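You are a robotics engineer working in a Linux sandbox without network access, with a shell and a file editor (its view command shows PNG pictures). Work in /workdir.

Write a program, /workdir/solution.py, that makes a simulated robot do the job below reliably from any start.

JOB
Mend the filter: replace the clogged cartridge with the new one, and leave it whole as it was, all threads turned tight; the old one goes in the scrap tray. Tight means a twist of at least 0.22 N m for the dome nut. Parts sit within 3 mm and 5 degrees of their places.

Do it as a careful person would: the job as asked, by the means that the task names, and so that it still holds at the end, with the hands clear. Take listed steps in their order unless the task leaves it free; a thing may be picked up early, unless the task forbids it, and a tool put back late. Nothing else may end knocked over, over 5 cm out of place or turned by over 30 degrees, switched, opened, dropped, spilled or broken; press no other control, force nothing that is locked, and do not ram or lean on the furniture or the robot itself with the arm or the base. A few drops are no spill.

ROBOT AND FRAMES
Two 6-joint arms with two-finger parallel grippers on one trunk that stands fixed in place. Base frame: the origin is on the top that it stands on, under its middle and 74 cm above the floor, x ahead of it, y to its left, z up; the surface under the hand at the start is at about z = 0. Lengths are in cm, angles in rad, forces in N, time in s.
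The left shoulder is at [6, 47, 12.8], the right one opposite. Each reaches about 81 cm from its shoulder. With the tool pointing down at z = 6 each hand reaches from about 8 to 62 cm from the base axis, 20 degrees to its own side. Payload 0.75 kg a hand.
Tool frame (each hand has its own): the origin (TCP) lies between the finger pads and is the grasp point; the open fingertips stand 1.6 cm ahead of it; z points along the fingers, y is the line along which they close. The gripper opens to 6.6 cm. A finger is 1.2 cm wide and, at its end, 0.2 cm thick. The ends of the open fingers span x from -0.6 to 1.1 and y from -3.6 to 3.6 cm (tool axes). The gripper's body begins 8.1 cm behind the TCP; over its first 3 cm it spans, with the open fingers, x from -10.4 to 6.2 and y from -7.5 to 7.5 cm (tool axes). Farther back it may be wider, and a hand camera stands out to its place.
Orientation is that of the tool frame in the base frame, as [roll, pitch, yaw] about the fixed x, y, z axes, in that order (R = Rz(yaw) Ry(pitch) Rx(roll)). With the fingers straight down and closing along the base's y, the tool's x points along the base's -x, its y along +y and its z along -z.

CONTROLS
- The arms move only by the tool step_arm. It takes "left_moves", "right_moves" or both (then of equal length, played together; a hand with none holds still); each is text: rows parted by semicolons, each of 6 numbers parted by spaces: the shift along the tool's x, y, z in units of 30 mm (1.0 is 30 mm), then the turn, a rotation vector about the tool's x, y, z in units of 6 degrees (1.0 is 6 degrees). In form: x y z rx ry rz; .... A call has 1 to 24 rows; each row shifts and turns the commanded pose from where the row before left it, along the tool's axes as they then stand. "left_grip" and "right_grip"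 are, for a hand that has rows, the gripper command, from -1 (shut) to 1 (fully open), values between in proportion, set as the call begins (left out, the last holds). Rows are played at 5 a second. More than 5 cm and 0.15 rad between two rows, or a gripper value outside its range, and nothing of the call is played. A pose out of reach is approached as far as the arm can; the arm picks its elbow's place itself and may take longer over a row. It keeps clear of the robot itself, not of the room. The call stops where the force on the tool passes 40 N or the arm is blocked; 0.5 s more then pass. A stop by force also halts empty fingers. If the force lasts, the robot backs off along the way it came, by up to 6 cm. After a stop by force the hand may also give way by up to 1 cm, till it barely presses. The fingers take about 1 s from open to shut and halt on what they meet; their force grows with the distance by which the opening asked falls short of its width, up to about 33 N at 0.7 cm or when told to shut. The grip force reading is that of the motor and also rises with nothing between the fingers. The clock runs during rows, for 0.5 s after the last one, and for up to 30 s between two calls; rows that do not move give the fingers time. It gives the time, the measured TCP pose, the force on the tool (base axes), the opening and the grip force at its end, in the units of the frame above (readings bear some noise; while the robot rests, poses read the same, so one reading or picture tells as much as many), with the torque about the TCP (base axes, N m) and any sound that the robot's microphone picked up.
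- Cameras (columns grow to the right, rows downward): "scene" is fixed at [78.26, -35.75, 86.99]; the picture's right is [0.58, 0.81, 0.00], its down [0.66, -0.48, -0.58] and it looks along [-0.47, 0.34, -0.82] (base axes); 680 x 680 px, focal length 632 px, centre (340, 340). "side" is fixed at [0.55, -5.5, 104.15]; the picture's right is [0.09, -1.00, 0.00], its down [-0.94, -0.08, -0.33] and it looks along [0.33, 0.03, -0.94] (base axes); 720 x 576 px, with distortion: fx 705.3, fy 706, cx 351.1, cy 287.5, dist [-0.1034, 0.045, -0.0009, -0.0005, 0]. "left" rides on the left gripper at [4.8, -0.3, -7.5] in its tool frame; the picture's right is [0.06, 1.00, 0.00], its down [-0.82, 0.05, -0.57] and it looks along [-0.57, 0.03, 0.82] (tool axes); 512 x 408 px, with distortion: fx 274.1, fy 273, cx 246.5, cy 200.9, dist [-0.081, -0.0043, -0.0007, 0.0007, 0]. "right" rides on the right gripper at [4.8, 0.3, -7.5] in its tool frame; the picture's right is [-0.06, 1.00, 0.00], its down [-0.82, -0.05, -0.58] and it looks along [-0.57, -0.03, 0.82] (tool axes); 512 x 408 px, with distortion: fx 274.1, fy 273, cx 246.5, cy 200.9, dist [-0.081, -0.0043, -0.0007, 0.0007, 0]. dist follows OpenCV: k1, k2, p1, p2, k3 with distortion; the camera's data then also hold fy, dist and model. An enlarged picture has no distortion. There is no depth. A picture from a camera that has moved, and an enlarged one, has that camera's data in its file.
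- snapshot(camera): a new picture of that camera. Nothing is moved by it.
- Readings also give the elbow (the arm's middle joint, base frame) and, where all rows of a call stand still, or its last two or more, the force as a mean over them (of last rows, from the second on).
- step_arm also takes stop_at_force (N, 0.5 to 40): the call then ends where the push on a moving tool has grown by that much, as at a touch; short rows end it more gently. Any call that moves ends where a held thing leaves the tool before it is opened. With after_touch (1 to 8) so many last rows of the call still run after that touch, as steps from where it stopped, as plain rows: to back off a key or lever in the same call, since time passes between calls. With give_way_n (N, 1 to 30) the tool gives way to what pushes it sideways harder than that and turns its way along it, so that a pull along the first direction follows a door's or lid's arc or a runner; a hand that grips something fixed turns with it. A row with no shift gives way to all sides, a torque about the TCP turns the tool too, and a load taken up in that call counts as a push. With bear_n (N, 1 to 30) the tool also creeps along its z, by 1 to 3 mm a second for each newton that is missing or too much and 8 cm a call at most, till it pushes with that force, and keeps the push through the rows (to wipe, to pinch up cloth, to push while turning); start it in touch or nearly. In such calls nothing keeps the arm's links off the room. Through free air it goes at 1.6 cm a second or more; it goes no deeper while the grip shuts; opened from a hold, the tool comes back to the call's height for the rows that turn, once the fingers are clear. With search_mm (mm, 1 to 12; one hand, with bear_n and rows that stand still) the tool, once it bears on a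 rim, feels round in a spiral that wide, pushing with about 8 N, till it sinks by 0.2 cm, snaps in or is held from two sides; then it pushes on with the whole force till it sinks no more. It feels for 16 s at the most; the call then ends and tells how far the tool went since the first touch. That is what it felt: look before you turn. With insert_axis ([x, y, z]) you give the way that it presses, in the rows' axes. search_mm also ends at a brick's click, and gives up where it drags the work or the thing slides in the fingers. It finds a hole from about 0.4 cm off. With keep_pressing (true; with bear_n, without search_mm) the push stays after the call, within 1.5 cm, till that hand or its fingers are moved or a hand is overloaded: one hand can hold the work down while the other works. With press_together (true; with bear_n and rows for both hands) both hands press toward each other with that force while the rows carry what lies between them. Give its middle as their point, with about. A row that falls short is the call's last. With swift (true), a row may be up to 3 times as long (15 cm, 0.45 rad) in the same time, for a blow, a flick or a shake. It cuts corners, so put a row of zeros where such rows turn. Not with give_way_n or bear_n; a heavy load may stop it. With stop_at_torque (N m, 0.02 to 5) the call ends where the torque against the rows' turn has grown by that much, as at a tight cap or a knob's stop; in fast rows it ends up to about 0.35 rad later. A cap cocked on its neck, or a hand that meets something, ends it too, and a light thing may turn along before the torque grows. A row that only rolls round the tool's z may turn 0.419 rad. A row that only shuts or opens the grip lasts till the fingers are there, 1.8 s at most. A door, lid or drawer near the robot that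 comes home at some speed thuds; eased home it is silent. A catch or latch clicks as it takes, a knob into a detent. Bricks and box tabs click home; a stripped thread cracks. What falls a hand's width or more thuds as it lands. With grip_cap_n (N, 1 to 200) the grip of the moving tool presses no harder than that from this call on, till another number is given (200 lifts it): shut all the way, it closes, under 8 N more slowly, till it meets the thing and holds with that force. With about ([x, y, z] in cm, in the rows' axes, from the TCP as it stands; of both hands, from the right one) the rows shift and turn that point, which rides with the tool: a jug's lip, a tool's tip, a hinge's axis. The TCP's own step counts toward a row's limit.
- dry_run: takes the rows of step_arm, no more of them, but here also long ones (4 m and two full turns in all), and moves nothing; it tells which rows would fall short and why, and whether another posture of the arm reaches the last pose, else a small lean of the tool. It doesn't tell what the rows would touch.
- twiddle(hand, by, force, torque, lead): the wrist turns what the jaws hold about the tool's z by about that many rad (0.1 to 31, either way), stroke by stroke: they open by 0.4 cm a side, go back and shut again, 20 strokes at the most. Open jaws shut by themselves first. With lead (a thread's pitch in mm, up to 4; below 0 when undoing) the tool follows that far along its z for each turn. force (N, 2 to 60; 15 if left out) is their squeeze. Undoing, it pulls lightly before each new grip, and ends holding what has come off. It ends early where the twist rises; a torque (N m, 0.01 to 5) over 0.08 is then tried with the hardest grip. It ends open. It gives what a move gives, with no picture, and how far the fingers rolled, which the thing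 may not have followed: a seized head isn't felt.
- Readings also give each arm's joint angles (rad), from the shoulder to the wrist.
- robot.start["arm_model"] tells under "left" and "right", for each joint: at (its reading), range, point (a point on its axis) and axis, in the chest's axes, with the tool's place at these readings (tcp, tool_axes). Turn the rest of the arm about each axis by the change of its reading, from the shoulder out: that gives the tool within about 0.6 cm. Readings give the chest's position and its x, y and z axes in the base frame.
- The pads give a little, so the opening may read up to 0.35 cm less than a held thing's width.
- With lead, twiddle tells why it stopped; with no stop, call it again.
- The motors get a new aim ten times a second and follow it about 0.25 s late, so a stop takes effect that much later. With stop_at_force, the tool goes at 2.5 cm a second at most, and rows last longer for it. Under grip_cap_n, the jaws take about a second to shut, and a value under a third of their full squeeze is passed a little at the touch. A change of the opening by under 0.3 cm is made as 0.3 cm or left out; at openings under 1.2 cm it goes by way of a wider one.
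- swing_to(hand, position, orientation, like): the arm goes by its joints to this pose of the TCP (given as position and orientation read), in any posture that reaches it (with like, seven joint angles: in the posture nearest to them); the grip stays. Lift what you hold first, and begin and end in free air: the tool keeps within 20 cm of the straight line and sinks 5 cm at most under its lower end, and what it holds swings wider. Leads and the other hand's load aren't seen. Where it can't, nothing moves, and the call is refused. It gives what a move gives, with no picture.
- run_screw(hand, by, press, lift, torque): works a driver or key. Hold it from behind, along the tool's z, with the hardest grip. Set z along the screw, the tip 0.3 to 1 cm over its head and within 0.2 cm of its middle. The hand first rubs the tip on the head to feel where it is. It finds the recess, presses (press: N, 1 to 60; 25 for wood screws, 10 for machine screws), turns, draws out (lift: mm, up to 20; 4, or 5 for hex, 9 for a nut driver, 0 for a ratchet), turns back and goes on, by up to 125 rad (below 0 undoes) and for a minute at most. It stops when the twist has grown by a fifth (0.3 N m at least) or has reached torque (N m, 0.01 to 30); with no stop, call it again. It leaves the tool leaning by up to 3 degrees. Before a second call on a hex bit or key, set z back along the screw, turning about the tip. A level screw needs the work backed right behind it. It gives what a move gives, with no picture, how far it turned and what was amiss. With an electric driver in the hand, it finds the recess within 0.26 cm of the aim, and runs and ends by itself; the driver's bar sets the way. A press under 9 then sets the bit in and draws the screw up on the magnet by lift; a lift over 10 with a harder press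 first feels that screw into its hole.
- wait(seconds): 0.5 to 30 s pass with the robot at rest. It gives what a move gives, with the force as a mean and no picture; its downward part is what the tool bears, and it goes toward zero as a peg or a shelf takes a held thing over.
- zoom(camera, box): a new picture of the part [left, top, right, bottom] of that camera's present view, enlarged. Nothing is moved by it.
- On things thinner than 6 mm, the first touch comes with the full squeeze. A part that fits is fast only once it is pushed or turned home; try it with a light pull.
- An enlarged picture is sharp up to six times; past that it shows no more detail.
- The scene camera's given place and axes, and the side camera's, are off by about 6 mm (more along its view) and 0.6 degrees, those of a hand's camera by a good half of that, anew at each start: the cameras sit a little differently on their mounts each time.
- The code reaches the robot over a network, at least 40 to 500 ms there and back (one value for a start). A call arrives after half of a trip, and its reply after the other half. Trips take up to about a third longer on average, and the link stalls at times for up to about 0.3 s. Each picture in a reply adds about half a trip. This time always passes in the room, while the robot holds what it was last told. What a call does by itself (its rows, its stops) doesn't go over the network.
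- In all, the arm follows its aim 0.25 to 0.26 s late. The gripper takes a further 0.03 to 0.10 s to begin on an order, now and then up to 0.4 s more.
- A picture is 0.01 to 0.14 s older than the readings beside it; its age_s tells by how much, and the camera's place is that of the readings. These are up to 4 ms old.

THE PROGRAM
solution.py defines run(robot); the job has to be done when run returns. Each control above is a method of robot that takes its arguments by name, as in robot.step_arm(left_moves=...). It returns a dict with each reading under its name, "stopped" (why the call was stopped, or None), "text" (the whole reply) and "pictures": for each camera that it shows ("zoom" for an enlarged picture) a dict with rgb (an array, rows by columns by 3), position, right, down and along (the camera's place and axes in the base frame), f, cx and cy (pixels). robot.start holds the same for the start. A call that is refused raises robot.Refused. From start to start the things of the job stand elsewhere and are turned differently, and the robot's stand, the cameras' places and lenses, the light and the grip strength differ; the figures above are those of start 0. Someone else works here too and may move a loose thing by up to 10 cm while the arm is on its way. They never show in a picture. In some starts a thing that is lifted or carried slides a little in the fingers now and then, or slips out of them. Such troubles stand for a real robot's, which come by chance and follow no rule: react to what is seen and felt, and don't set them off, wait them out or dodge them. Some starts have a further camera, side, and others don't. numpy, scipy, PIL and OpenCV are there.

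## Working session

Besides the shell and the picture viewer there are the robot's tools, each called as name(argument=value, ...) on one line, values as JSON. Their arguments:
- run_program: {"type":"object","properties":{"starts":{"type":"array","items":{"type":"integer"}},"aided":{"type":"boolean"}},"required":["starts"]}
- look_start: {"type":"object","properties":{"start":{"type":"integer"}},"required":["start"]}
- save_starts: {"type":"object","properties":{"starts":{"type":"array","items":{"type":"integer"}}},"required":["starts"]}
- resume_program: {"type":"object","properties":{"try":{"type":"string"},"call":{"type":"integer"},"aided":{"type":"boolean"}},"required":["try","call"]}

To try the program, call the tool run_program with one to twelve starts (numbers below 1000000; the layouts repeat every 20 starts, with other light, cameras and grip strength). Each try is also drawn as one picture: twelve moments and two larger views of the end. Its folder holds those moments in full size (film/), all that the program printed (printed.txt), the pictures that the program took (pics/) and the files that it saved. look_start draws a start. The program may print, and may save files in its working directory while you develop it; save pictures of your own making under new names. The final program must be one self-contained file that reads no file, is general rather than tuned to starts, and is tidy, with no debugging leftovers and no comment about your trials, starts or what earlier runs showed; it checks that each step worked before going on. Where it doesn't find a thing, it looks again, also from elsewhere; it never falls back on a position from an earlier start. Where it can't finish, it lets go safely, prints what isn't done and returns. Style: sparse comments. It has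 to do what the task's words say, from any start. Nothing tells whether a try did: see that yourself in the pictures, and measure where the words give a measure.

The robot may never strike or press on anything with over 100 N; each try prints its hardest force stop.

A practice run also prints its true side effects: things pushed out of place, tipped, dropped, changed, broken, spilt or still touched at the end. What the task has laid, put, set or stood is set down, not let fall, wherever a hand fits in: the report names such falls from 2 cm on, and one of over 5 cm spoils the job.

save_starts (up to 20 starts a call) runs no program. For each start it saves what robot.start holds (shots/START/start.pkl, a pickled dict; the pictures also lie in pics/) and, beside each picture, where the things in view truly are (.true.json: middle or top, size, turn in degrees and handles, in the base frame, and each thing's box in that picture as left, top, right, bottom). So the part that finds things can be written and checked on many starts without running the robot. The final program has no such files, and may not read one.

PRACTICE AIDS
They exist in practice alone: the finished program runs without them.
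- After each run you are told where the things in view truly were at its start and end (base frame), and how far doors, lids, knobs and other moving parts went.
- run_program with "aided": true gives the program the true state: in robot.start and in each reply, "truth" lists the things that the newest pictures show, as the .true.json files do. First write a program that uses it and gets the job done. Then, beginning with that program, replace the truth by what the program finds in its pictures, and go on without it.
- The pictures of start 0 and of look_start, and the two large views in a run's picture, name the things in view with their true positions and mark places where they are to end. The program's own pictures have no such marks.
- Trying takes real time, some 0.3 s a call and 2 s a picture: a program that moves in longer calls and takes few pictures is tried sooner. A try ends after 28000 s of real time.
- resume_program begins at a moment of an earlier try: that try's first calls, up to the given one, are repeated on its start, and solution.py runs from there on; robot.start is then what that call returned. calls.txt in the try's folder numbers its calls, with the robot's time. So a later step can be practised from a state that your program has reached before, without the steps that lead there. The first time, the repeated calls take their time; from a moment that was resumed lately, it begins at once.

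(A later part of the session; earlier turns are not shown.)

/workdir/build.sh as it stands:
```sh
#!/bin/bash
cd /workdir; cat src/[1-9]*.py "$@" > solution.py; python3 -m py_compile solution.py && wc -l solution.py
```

run_program(starts=[228,214,212,208,205,200], aided=true)

```text
start 228: the program ran to its end; ended at 47 s after 26 calls; force stops 0; side effects: none; picture: runs/051_start228/film.png
truly, at the start (base frame, cm): filter head middle [25.5, 2.0, 8.0], turned -98.0 degrees; new cartridge middle [20.7, 24.9, 4.0], turned -112.0 degrees; pressure disc middle [25.5, 2.0, 13.4], turned -98.0 degrees; filter dome middle [25.5, 2.0, 9.4], turned -98.0 degrees; dome nut middle [25.5, 2.0, 15.4], turned -98.0 degrees; clogged cartridge middle [25.5, 2.0, 8.8], turned -98.0 degrees; scrap top [30.4, -20.8, 0.4], turned -119.0 degrees; scrap tray middle [30.4, -20.8, 1.8], turned -119.0 degrees; filter leaflet middle [43.8, 37.4, 13.3], turned -84.0 degrees
truly, at the end (base frame, cm): filter head middle [25.5, 2.0, 8.0], turned -98.0 degrees; new cartridge middle [20.7, 24.9, 4.0], turned -112.0 degrees; pressure disc middle [25.5, 2.0, 13.4], turned -98.0 degrees; filter dome middle [25.5, 2.0, 9.4], turned -98.0 degrees; dome nut middle [25.5, 2.0, 15.4], turned -98.0 degrees; clogged cartridge middle [25.5, 2.0, 8.8], turned -98.0 degrees; scrap top [30.4, -20.8, 0.4], turned -119.0 degrees; filter leaflet middle [43.8, 37.4, 13.3], turned -84.0 degrees; scrap tray middle [30.4, -20.8, 1.8], turned -119.0 degrees
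['left True 27 -30', 'right True 31 -21'] [array([23.9,  0.8]), array([ 30.8, -21.3]), array([19.9, 24.1])]

start 214: the program ran to its end; ended at 55 s after 34 calls; force stops 0; side effects: none; picture: runs/051_start214/film.png
truly, at the start (base frame, cm): filter head middle [20.9, 2.8, 8.0], turned -87.0 degrees; new cartridge middle [17.8, 17.6, 4.0], turned -104.0 degrees; pressure disc middle [20.9, 2.8, 13.4], turned -87.0 degrees; filter dome middle [20.9, 2.8, 9.4], turned -87.0 degrees; dome nut middle [20.9, 2.8, 15.4], turned -87.0 degrees; clogged cartridge middle [20.9, 2.8, 8.8], turned -87.0 degrees; scrap top [23.6, -31.0, 0.4], turned -93.0 degrees; filter leaflet middle [40.8, 23.8, 13.3], turned -84.0 degrees; scrap tray middle [23.6, -31.0, 1.8], turned -93.0 degrees
truly, at the end (base frame, cm): filter head middle [20.9, 2.8, 8.0], turned -87.0 degrees; new cartridge middle [17.8, 17.6, 4.0], turned -104.0 degrees; pressure disc middle [20.9, 2.8, 13.4], turned -87.0 degrees; filter dome middle [20.9, 2.8, 9.4], turned -87.0 degrees; dome nut middle [20.9, 2.8, 15.4], turned -87.0 degrees; clogged cartridge middle [20.9, 2.8, 8.8], turned -87.0 degrees; scrap top [23.6, -31.0, 0.4], turned -93.0 degrees; filter leaflet middle [40.8, 23.8, 13.3], turned -84.0 degrees; scrap tray middle [23.6, -31.0, 1.8], turned -93.0 degrees
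['left False 23 -38', 'left False 24 -43', 'left False 20 4', 'left False 51 62', 'left False 25 -31', 'left False 3 3', 'right True 24 -31', 'right True 24 -31'] [array([21.1,  3.3]), array([ 24. , -30.9]), array([17.6, 17.6])]

start 212: the program ran to its end; ended at 44 s after 24 calls; force stops 0; side effects: none; picture: runs/051_start212/film.png
truly, at the start (base frame, cm): filter head middle [38.4, 2.6, 8.0], turned -100.0 degrees; new cartridge middle [33.6, 22.9, 4.0], turned -128.0 degrees; pressure disc middle [38.4, 2.6, 13.4], turned -100.0 degrees; filter dome middle [38.4, 2.6, 9.4], turned -100.0 degrees; dome nut middle [38.4, 2.6, 15.4], turned -100.0 degrees; clogged cartridge middle [38.4, 2.6, 8.8], turned -100.0 degrees; scrap top [36.0, -24.0, 0.4], turned -87.0 degrees; scrap tray middle [36.0, -24.0, 1.8], turned -87.0 degrees; filter leaflet middle [58.4, 24.2, 13.3], turned -92.0 degrees
truly, at the end (base frame, cm): filter head middle [38.4, 2.6, 8.0], turned -100.0 degrees; new cartridge middle [33.6, 22.9, 4.0], turned -128.0 degrees; pressure disc middle [38.4, 2.6, 13.4], turned -100.0 degrees; filter dome middle [38.4, 2.6, 9.4], turned -100.0 degrees; dome nut middle [38.4, 2.6, 15.4], turned -100.0 degrees; clogged cartridge middle [38.4, 2.6, 8.8], turned -100.0 degrees; scrap top [36.0, -24.0, 0.4], turned -87.0 degrees; scrap tray middle [36.0, -24.0, 1.8], turned -87.0 degrees; filter leaflet middle [58.4, 24.2, 13.3], turned -92.0 degrees
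['left True 34 -24', 'right True 33 -25'] [array([37.5,  2.1]), array([ 33.3, -25.4]), array([33.3, 22.6])]

start 208: the program ran to its end; ended at 54 s after 25 calls; force stops 0; side effects: none; picture: runs/051_start208/film.png
truly, at the start (base frame, cm): filter head middle [25.5, 2.0, 8.0], turned -98.0 degrees; new cartridge middle [20.7, 24.9, 4.0], turned -112.0 degrees; pressure disc middle [25.5, 2.0, 13.4], turned -98.0 degrees; filter dome middle [25.5, 2.0, 9.4], turned -98.0 degrees; dome nut middle [25.5, 2.0, 15.4], turned -98.0 degrees; clogged cartridge middle [25.5, 2.0, 8.8], turned -98.0 degrees; scrap top [30.4, -20.8, 0.4], turned -119.0 degrees; scrap tray middle [30.4, -20.8, 1.8], turned -119.0 degrees; filter leaflet middle [43.8, 37.4, 13.3], turned -84.0 degrees
truly, at the end (base frame, cm): filter head middle [25.5, 2.0, 8.0], turned -98.0 degrees; new cartridge middle [20.7, 24.9, 4.0], turned -112.0 degrees; pressure disc middle [25.5, 2.0, 13.4], turned -98.0 degrees; filter dome middle [25.5, 2.0, 9.4], turned -98.0 degrees; dome nut middle [25.5, 2.0, 15.4], turned -98.0 degrees; clogged cartridge middle [25.5, 2.0, 8.8], turned -98.0 degrees; scrap top [30.4, -20.8, 0.4], turned -119.0 degrees; filter leaflet middle [43.8, 37.4, 13.3], turned -84.0 degrees; scrap tray middle [30.4, -20.8, 1.8], turned -119.0 degrees
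['left True 27 -29', 'right True 31 -21'] [array([23.8,  0.9]), array([ 31. , -21.3]), array([19.9, 24.1])]

start 205: the program ran to its end; ended at 47 s after 27 calls; force stops 0; side effects: none; picture: runs/051_start205/film.png
truly, at the start (base frame, cm): filter head middle [22.0, 1.5, 8.0], turned -110.0 degrees; new cartridge middle [17.0, 18.6, 4.0], turned -73.0 degrees; pressure disc middle [22.0, 1.5, 13.4], turned -110.0 degrees; filter dome middle [22.0, 1.5, 9.4], turned -110.0 degrees; dome nut middle [22.0, 1.5, 15.4], turned -110.0 degrees; clogged cartridge middle [22.0, 1.5, 8.8], turned -110.0 degrees; scrap top [16.3, -25.4, 0.4], turned -107.0 degrees; filter leaflet middle [43.8, 30.3, 13.3], turned -93.0 degrees; scrap tray middle [16.3, -25.4, 1.8], turned -107.0 degrees
truly, at the end (base frame, cm): filter head middle [22.0, 1.5, 8.0], turned -110.0 degrees; new cartridge middle [17.0, 18.6, 4.0], turned -73.0 degrees; pressure disc middle [22.0, 1.5, 13.4], turned -110.0 degrees; filter dome middle [22.0, 1.5, 9.4], turned -110.0 degrees; dome nut middle [22.0, 1.5, 15.4], turned -110.0 degrees; clogged cartridge middle [22.0, 1.5, 8.8], turned -110.0 degrees; scrap top [16.3, -25.4, 0.4], turned -107.0 degrees; filter leaflet middle [43.8, 30.3, 13.3], turned -93.0 degrees; scrap tray middle [16.3, -25.4, 1.8], turned -107.0 degrees
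['left True 14 -23', 'right True 16 -27'] [array([21.5,  1.7]), array([ 15.6, -26.6]), array([16.7, 19.2])]

start 200: the program ran to its end; ended at 45 s after 23 calls; force stops 0; side effects: none; picture: runs/051_start200/film.png
truly, at the start (base frame, cm): filter head middle [36.6, -4.2, 8.0], turned -110.0 degrees; new cartridge middle [33.8, 13.0, 4.0], turned -73.0 degrees; pressure disc middle [36.6, -4.2, 13.4], turned -110.0 degrees; filter dome middle [36.6, -4.2, 9.4], turned -110.0 degrees; dome nut middle [36.6, -4.2, 15.4], turned -110.0 degrees; clogged cartridge middle [36.6, -4.2, 8.8], turned -110.0 degrees; scrap top [37.0, -33.3, 0.4], turned -116.0 degrees; scrap tray middle [37.0, -33.3, 1.8], turned -116.0 degrees; filter leaflet middle [58.0, 17.3, 13.3], turned -93.0 degrees
truly, at the end (base frame, cm): filter head middle [36.6, -4.2, 8.0], turned -110.0 degrees; new cartridge middle [33.8, 13.0, 4.0], turned -73.0 degrees; pressure disc middle [36.6, -4.2, 13.4], turned -110.0 degrees; filter dome middle [36.6, -4.2, 9.4], turned -110.0 degrees; dome nut middle [36.6, -4.2, 15.4], turned -110.0 degrees; clogged cartridge middle [36.6, -4.2, 8.8], turned -110.0 degrees; scrap top [37.0, -33.3, 0.4], turned -116.0 degrees; scrap tray middle [37.0, -33.3, 1.8], turned -116.0 degrees; filter leaflet middle [58.0, 17.3, 13.3], turned -93.0 degrees
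['left True 31 -35', 'right True 39 -31'] [array([33.3, -6.3]), array([ 38.8, -31.5]), array([31.8, 11.2])]
```

```bash
cd /workdir && ./build.sh && awk 'length>120' solution.py; grep -c "pickle\|open(\|truth" solution.py; python3 -c "import solution"; cp -r src old/src_i; cp solution.py old/solution_i.py
```

```text
1481 solution.py
0
```

run_program(starts=[231,232,233,235,236,237,238,239,240,244,245,248])

```text
start 231: the program ran to its end; ended at 889 s after 434 calls; force stops 0; side effects: none; picture: runs/052_start231/film.png
truly, at the start (base frame, cm): filter head middle [30.5, 1.7, 8.0], turned -98.0 degrees; new cartridge middle [27.2, 23.5, 4.0], turned -106.0 degrees; pressure disc middle [30.5, 1.7, 13.4], turned -98.0 degrees; filter dome middle [30.5, 1.7, 9.4], turned -98.0 degrees; dome nut middle [30.5, 1.7, 15.4], turned -98.0 degrees; clogged cartridge middle [30.5, 1.7, 8.8], turned -98.0 degrees; scrap top [29.1, -17.9, 0.4], turned -92.0 degrees; scrap tray middle [29.1, -17.9, 1.8], turned -92.0 degrees; filter leaflet middle [51.3, 31.1, 13.3], turned -91.0 degrees
truly, at the end (base frame, cm): filter head middle [30.4, 1.6, 8.0], turned -98.0 degrees; new cartridge middle [30.4, 1.6, 8.8], turned -120.0 degrees; pressure disc middle [30.3, 1.6, 13.4], turned -121.0 degrees; filter dome middle [30.4, 1.7, 9.4], turned -101.0 degrees; dome nut middle [30.4, 1.6, 15.4], turned 3.0 degrees; clogged cartridge middle [29.0, -17.8, 4.4], turned -106.0 degrees; scrap top [29.1, -17.9, 0.4], turned -92.0 degrees; filter leaflet middle [51.3, 31.1, 13.3], turned -91.0 degrees; scrap tray middle [29.1, -17.9, 1.8], turned -92.0 degrees
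The filter is mended.

start 232: the program ran to its end; ended at 1117 s after 560 calls; force stops 0; side effects: none; picture: runs/052_start232/film.png
truly, at the start (base frame, cm): filter head middle [38.4, 2.6, 8.0], turned -100.0 degrees; new cartridge middle [33.6, 22.9, 4.0], turned -128.0 degrees; pressure disc middle [38.4, 2.6, 13.4], turned -100.0 degrees; filter dome middle [38.4, 2.6, 9.4], turned -100.0 degrees; dome nut middle [38.4, 2.6, 15.4], turned -100.0 degrees; clogged cartridge middle [38.4, 2.6, 8.8], turned -100.0 degrees; scrap top [36.0, -24.0, 0.4], turned -87.0 degrees; scrap tray middle [36.0, -24.0, 1.8], turned -87.0 degrees; filter leaflet middle [58.4, 24.2, 13.3], turned -92.0 degrees
truly, at the end (base frame, cm): filter head middle [38.4, 2.6, 8.0], turned -100.0 degrees; new cartridge middle [38.5, 2.6, 8.8], turned -140.0 degrees; pressure disc middle [38.4, 2.6, 13.4], turned -100.0 degrees; filter dome middle [38.4, 2.6, 9.4], turned -123.0 degrees; dome nut middle [38.4, 2.6, 15.4], turned -1.0 degrees; clogged cartridge middle [35.9, -24.1, 4.4], turned -118.0 degrees; scrap top [36.0, -24.0, 0.4], turned -87.0 degrees; scrap tray middle [36.0, -24.0, 1.8], turned -87.0 degrees; filter leaflet middle [58.4, 24.2, 13.3], turned -92.0 degrees
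The filter is mended.

start 233: the program ran to its end; ended at 861 s after 455 calls; force stops 0; side effects: none; picture: runs/052_start233/film.png
truly, at the start (base frame, cm): filter head middle [19.8, 1.5, 8.0], turned -82.0 degrees; new cartridge middle [15.6, 27.1, 4.0], turned -105.0 degrees; pressure disc middle [19.8, 1.5, 13.4], turned -82.0 degrees; filter dome middle [19.8, 1.5, 9.4], turned -82.0 degrees; dome nut middle [19.8, 1.5, 15.4], turned -82.0 degrees; clogged cartridge middle [19.8, 1.5, 8.8], turned -82.0 degrees; scrap top [21.7, -20.6, 0.4], turned -112.0 degrees; scrap tray middle [21.7, -20.6, 1.8], turned -112.0 degrees; filter leaflet middle [40.7, 35.2, 13.3], turned -86.0 degrees
truly, at the end (base frame, cm): filter head middle [19.8, 1.5, 8.0], turned -82.0 degrees; new cartridge middle [19.9, 1.4, 8.8], turned -114.0 degrees; pressure disc middle [19.8, 1.5, 13.4], turned -88.0 degrees; filter dome middle [19.9, 1.5, 9.4], turned -82.0 degrees; dome nut middle [19.8, 1.5, 15.4], turned -70.0 degrees; clogged cartridge middle [21.7, -20.4, 4.4], turned -96.0 degrees; scrap top [21.7, -20.6, 0.4], turned -112.0 degrees; filter leaflet middle [40.7, 35.2, 13.3], turned -86.0 degrees; scrap tray middle [21.7, -20.6, 1.8], turned -112.0 degrees
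The filter is mended.

start 235: the program ran to its end; ended at 1241 s after 582 calls; force stops 0; side effects: none; picture: runs/052_start235/film.png
truly, at the start (base frame, cm): filter head middle [36.6, 4.4, 8.0], turned -100.0 degrees; new cartridge middle [31.0, 22.3, 4.0], turned -99.0 degrees; pressure disc middle [36.6, 4.4, 13.4], turned -100.0 degrees; filter dome middle [36.6, 4.4, 9.4], turned -100.0 degrees; dome nut middle [36.6, 4.4, 15.4], turned -100.0 degrees; clogged cartridge middle [36.6, 4.4, 8.8], turned -100.0 degrees; scrap top [38.8, -26.0, 0.4], turned -100.0 degrees; scrap tray middle [38.8, -26.0, 1.8], turned -100.0 degrees; filter leaflet middle [57.8, 26.6, 13.3], turned -94.0 degrees
truly, at the end (base frame, cm): filter head middle [36.6, 4.4, 8.0], turned -100.0 degrees; new cartridge middle [36.6, 4.5, 8.8], turned -105.0 degrees; pressure disc middle [36.6, 4.4, 13.4], turned -115.0 degrees; filter dome middle [36.7, 4.4, 9.4], turned -105.0 degrees; dome nut middle [36.6, 4.4, 15.4], turned -1.0 degrees; clogged cartridge middle [39.0, -25.8, 4.4], turned -126.0 degrees; scrap top [38.8, -26.0, 0.4], turned -100.0 degrees; scrap tray middle [38.8, -26.0, 1.8], turned -100.0 degrees; filter leaflet middle [57.8, 26.6, 13.3], turned -94.0 degrees
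The filter is mended.

start 236: the program ran to its end; ended at 926 s after 501 calls; force stops 0; side effects: none; picture: runs/052_start236/film.png
truly, at the start (base frame, cm): filter head middle [37.1, 0.3, 8.0], turned -102.0 degrees; new cartridge middle [31.7, 23.5, 4.0], turned -118.0 degrees; pressure disc middle [37.1, 0.3, 13.4], turned -102.0 degrees; filter dome middle [37.1, 0.3, 9.4], turned -102.0 degrees; dome nut middle [37.1, 0.3, 15.4], turned -102.0 degrees; clogged cartridge middle [37.1, 0.3, 8.8], turned -102.0 degrees; scrap top [38.4, -21.9, 0.4], turned -69.0 degrees; scrap tray middle [38.4, -21.9, 1.8], turned -69.0 degrees; filter leaflet middle [59.1, 32.4, 13.3], turned -90.0 degrees
truly, at the end (base frame, cm): filter head middle [37.1, 0.3, 8.0], turned -102.0 degrees; new cartridge middle [37.2, 0.3, 8.8], turned -133.0 degrees; pressure disc middle [37.2, 0.4, 13.4], turned -102.0 degrees; filter dome middle [37.1, 0.4, 9.4], turned -95.0 degrees; dome nut middle [37.1, 0.3, 15.4], turned 40.0 degrees; clogged cartridge middle [38.4, -21.8, 4.4], turned -121.0 degrees; scrap top [38.4, -21.9, 0.4], turned -69.0 degrees; scrap tray middle [38.4, -21.9, 1.8], turned -69.0 degrees; filter leaflet middle [59.1, 32.4, 13.3], turned -90.0 degrees
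The filter is mended.

start 237: the program ran to its end; ended at 803 s after 465 calls; force stops 0; side effects: none; picture: runs/052_start237/film.png
truly, at the start (base frame, cm): filter head middle [31.5, -8.2, 8.0], turned -67.0 degrees; new cartridge middle [27.1, 14.2, 4.0], turned -102.0 degrees; pressure disc middle [31.5, -8.2, 13.4], turned -67.0 degrees; filter dome middle [31.5, -8.2, 9.4], turned -67.0 degrees; dome nut middle [31.5, -8.2, 15.4], turned -67.0 degrees; clogged cartridge middle [31.5, -8.2, 8.8], turned -67.0 degrees; scrap top [30.1, -31.6, 0.4], turned -122.0 degrees; scrap tray middle [30.1, -31.6, 1.8], turned -122.0 degrees; filter leaflet middle [53.4, 21.9, 13.3], turned -87.0 degrees
truly, at the end (base frame, cm): filter head middle [31.5, -8.2, 8.0], turned -67.0 degrees; new cartridge middle [31.6, -8.2, 8.8], turned -111.0 degrees; pressure disc middle [31.5, -8.2, 13.4], turned -77.0 degrees; filter dome middle [31.5, -8.3, 9.4], turned -64.0 degrees; dome nut middle [31.5, -8.2, 15.4], turned 37.0 degrees; clogged cartridge middle [30.2, -31.3, 4.4], turned -90.0 degrees; scrap top [30.1, -31.6, 0.4], turned -122.0 degrees; scrap tray middle [30.1, -31.6, 1.8], turned -122.0 degrees; filter leaflet middle [53.4, 21.9, 13.3], turned -87.0 degrees
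The filter is mended.

start 238: the program ran to its end; ended at 1004 s after 516 calls; force stops 0; side effects: none; picture: runs/052_start238/film.png
truly, at the start (base frame, cm): filter head middle [36.1, -0.3, 8.0], turned -97.0 degrees; new cartridge middle [31.1, 13.7, 4.0], turned -70.0 degrees; pressure disc middle [36.1, -0.3, 13.4], turned -97.0 degrees; filter dome middle [36.1, -0.3, 9.4], turned -97.0 degrees; dome nut middle [36.1, -0.3, 15.4], turned -97.0 degrees; clogged cartridge middle [36.1, -0.3, 8.8], turned -97.0 degrees; scrap top [40.9, -27.5, 0.4], turned -108.0 degrees; scrap tray middle [40.9, -27.5, 1.8], turned -108.0 degrees; filter leaflet middle [55.1, 24.2, 13.3], turned -88.0 degrees
truly, at the end (base frame, cm): filter head middle [36.1, -0.3, 8.0], turned -97.0 degrees; new cartridge middle [36.1, -0.4, 8.8], turned -76.0 degrees; pressure disc middle [36.1, -0.4, 13.4], turned -97.0 degrees; filter dome middle [36.0, -0.3, 9.4], turned -98.0 degrees; dome nut middle [36.1, -0.3, 15.4], turned 36.0 degrees; clogged cartridge middle [41.1, -27.4, 4.4], turned -125.0 degrees; scrap top [40.9, -27.5, 0.4], turned -108.0 degrees; scrap tray middle [40.9, -27.5, 1.8], turned -108.0 degrees; filter leaflet middle [55.1, 24.2, 13.3], turned -88.0 degrees
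The filter is mended.

start 239: the program ran to its end; ended at 914 s after 441 calls; force stops 0; side effects: none; picture: runs/052_start239/film.png
truly, at the start (base frame, cm): filter head middle [33.4, 4.5, 8.0], turned -80.0 degrees; new cartridge middle [27.7, 25.1, 4.0], turned -111.0 degrees; pressure disc middle [33.4, 4.5, 13.4], turned -80.0 degrees; filter dome middle [33.4, 4.5, 9.4], turned -80.0 degrees; dome nut middle [33.4, 4.5, 15.4], turned -80.0 degrees; clogged cartridge middle [33.4, 4.5, 8.8], turned -80.0 degrees; scrap top [34.8, -18.0, 0.4], turned -99.0 degrees; scrap tray middle [34.8, -18.0, 1.8], turned -99.0 degrees; filter leaflet middle [46.6, 37.0, 13.3], turned -88.0 degrees
truly, at the end (base frame, cm): filter head middle [33.4, 4.5, 8.0], turned -80.0 degrees; new cartridge middle [33.4, 4.4, 8.8], turned -122.0 degrees; pressure disc middle [33.5, 4.5, 13.4], turned -78.0 degrees; filter dome middle [33.4, 4.5, 9.4], turned -81.0 degrees; dome nut middle [33.4, 4.5, 15.4], turned 29.0 degrees; clogged cartridge middle [34.7, -17.7, 4.4], turned -96.0 degrees; scrap top [34.8, -18.0, 0.4], turned -99.0 degrees; filter leaflet middle [46.6, 37.0, 13.3], turned -88.0 degrees; scrap tray middle [34.8, -18.0, 1.8], turned -99.0 degrees
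The filter is mended.

start 240: the program ran to its end; ended at 761 s after 439 calls; force stops 0; side effects: none; picture: runs/052_start240/film.png
truly, at the start (base frame, cm): filter head middle [36.6, -4.2, 8.0], turned -110.0 degrees; new cartridge middle [33.8, 13.0, 4.0], turned -73.0 degrees; pressure disc middle [36.6, -4.2, 13.4], turned -110.0 degrees; filter dome middle [36.6, -4.2, 9.4], turned -110.0 degrees; dome nut middle [36.6, -4.2, 15.4], turned -110.0 degrees; clogged cartridge middle [36.6, -4.2, 8.8], turned -110.0 degrees; scrap top [37.0, -33.3, 0.4], turned -116.0 degrees; scrap tray middle [37.0, -33.3, 1.8], turned -116.0 degrees; filter leaflet middle [58.0, 17.3, 13.3], turned -93.0 degrees
truly, at the end (base frame, cm): filter head middle [36.6, -4.2, 8.0], turned -110.0 degrees; new cartridge middle [36.6, -4.2, 8.8], turned -82.0 degrees; pressure disc middle [36.6, -4.2, 13.4], turned -110.0 degrees; filter dome middle [36.7, -4.2, 9.4], turned -110.0 degrees; dome nut middle [36.6, -4.2, 15.4], turned -6.0 degrees; clogged cartridge middle [37.5, -33.0, 4.4], turned -140.0 degrees; scrap top [37.0, -33.3, 0.4], turned -116.0 degrees; scrap tray middle [37.0, -33.3, 1.8], turned -116.0 degrees; filter leaflet middle [58.0, 17.3, 13.3], turned -93.0 degrees
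The filter is mended.

start 244: the program ran to its end; ended at 842 s after 439 calls; force stops 0; side effects: none; picture: runs/052_start244/film.png
truly, at the start (base frame, cm): filter head middle [36.7, 3.1, 8.0], turned -76.0 degrees; new cartridge middle [32.9, 20.2, 4.0], turned -99.0 degrees; pressure disc middle [36.7, 3.1, 13.4], turned -76.0 degrees; filter dome middle [36.7, 3.1, 9.4], turned -76.0 degrees; dome nut middle [36.7, 3.1, 15.4], turned -76.0 degrees; clogged cartridge middle [36.7, 3.1, 8.8], turned -76.0 degrees; scrap top [31.9, -23.0, 0.4], turned -93.0 degrees; scrap tray middle [31.9, -23.0, 1.8], turned -93.0 degrees; filter leaflet middle [59.6, 29.0, 13.3], turned -92.0 degrees
truly, at the end (base frame, cm): filter head middle [36.7, 3.1, 8.0], turned -76.0 degrees; new cartridge middle [36.8, 3.0, 8.8], turned -110.0 degrees; pressure disc middle [36.7, 3.0, 13.4], turned -75.0 degrees; filter dome middle [36.7, 3.1, 9.4], turned -75.0 degrees; dome nut middle [36.7, 3.1, 15.4], turned 18.0 degrees; clogged cartridge middle [31.8, -23.0, 4.4], turned -91.0 degrees; scrap top [31.9, -23.0, 0.4], turned -93.0 degrees; scrap tray middle [31.9, -23.0, 1.8], turned -93.0 degrees; filter leaflet middle [59.6, 29.0, 13.3], turned -92.0 degrees
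truly, parts that move: brown mailer left inner wall turns from 90 (shut) to 0 (open) degrees: 0 at the start, 0 to 0 on the way, 0 at the end
The filter is mended.

start 245: the program ran to its end; ended at 833 s after 416 calls; force stops 0; side effects: none; picture: runs/052_start245/film.png
truly, at the start (base frame, cm): filter head middle [22.0, 1.5, 8.0], turned -110.0 degrees; new cartridge middle [17.0, 18.6, 4.0], turned -73.0 degrees; pressure disc middle [22.0, 1.5, 13.4], turned -110.0 degrees; filter dome middle [22.0, 1.5, 9.4], turned -110.0 degrees; dome nut middle [22.0, 1.5, 15.4], turned -110.0 degrees; clogged cartridge middle [22.0, 1.5, 8.8], turned -110.0 degrees; scrap top [16.3, -25.4, 0.4], turned -107.0 degrees; filter leaflet middle [43.8, 30.3, 13.3], turned -93.0 degrees; scrap tray middle [16.3, -25.4, 1.8], turned -107.0 degrees
truly, at the end (base frame, cm): filter head middle [21.9, 1.5, 8.0], turned -111.0 degrees; new cartridge middle [22.0, 1.4, 8.8], turned -74.0 degrees; pressure disc middle [22.0, 1.5, 13.4], turned -109.0 degrees; filter dome middle [22.0, 1.5, 9.4], turned -111.0 degrees; dome nut middle [21.9, 1.5, 15.4], turned -13.0 degrees; clogged cartridge middle [16.3, -25.1, 4.4], turned -118.0 degrees; scrap top [16.3, -25.4, 0.4], turned -107.0 degrees; filter leaflet middle [43.8, 30.3, 13.3], turned -93.0 degrees; scrap tray middle [16.3, -25.4, 1.8], turned -107.0 degrees
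truly, parts that move: brown mailer left inner wall turns from 90 (shut) to 0 (open) degrees: 0 at the start, 0 to 0 on the way, 0 at the end
The filter is mended.

start 248: the program ran to its end; ended at 859 s after 484 calls; force stops 0; side effects: none; picture: runs/052_start248/film.png
truly, at the start (base frame, cm): filter head middle [25.5, 2.0, 8.0], turned -98.0 degrees; new cartridge middle [20.7, 24.9, 4.0], turned -112.0 degrees; pressure disc middle [25.5, 2.0, 13.4], turned -98.0 degrees; filter dome middle [25.5, 2.0, 9.4], turned -98.0 degrees; dome nut middle [25.5, 2.0, 15.4], turned -98.0 degrees; clogged cartridge middle [25.5, 2.0, 8.8], turned -98.0 degrees; scrap top [30.4, -20.8, 0.4], turned -119.0 degrees; scrap tray middle [30.4, -20.8, 1.8], turned -119.0 degrees; filter leaflet middle [43.8, 37.4, 13.3], turned -84.0 degrees
truly, at the end (base frame, cm): filter head middle [25.6, 2.1, 8.0], turned -98.0 degrees; new cartridge middle [25.6, 2.0, 8.8], turned -122.0 degrees; pressure disc middle [25.6, 2.1, 13.4], turned -103.0 degrees; filter dome middle [25.6, 2.1, 9.4], turned -98.0 degrees; dome nut middle [25.6, 2.1, 15.4], turned 15.0 degrees; clogged cartridge middle [30.5, -20.7, 4.4], turned -119.0 degrees; scrap top [30.4, -20.8, 0.4], turned -119.0 degrees; filter leaflet middle [43.8, 37.4, 13.3], turned -84.0 degrees; scrap tray middle [30.4, -20.8, 1.8], turned -119.0 degrees
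Setback: the pressure disc has shifted in the fingers.
The filter is mended.
```

```bash
cd /workdir && cmp solution.py old/solution_i.py && echo same && python3 -m py_compile solution.py && echo compiles && wc -l solution.py && grep -nE "open\(|imwrite|np\.save|pickle|truth|np\.load" solution.py; ls runs | tail -3
```

```text
same
compiles
1481 solution.py
052_start244
052_start245
052_start248
```

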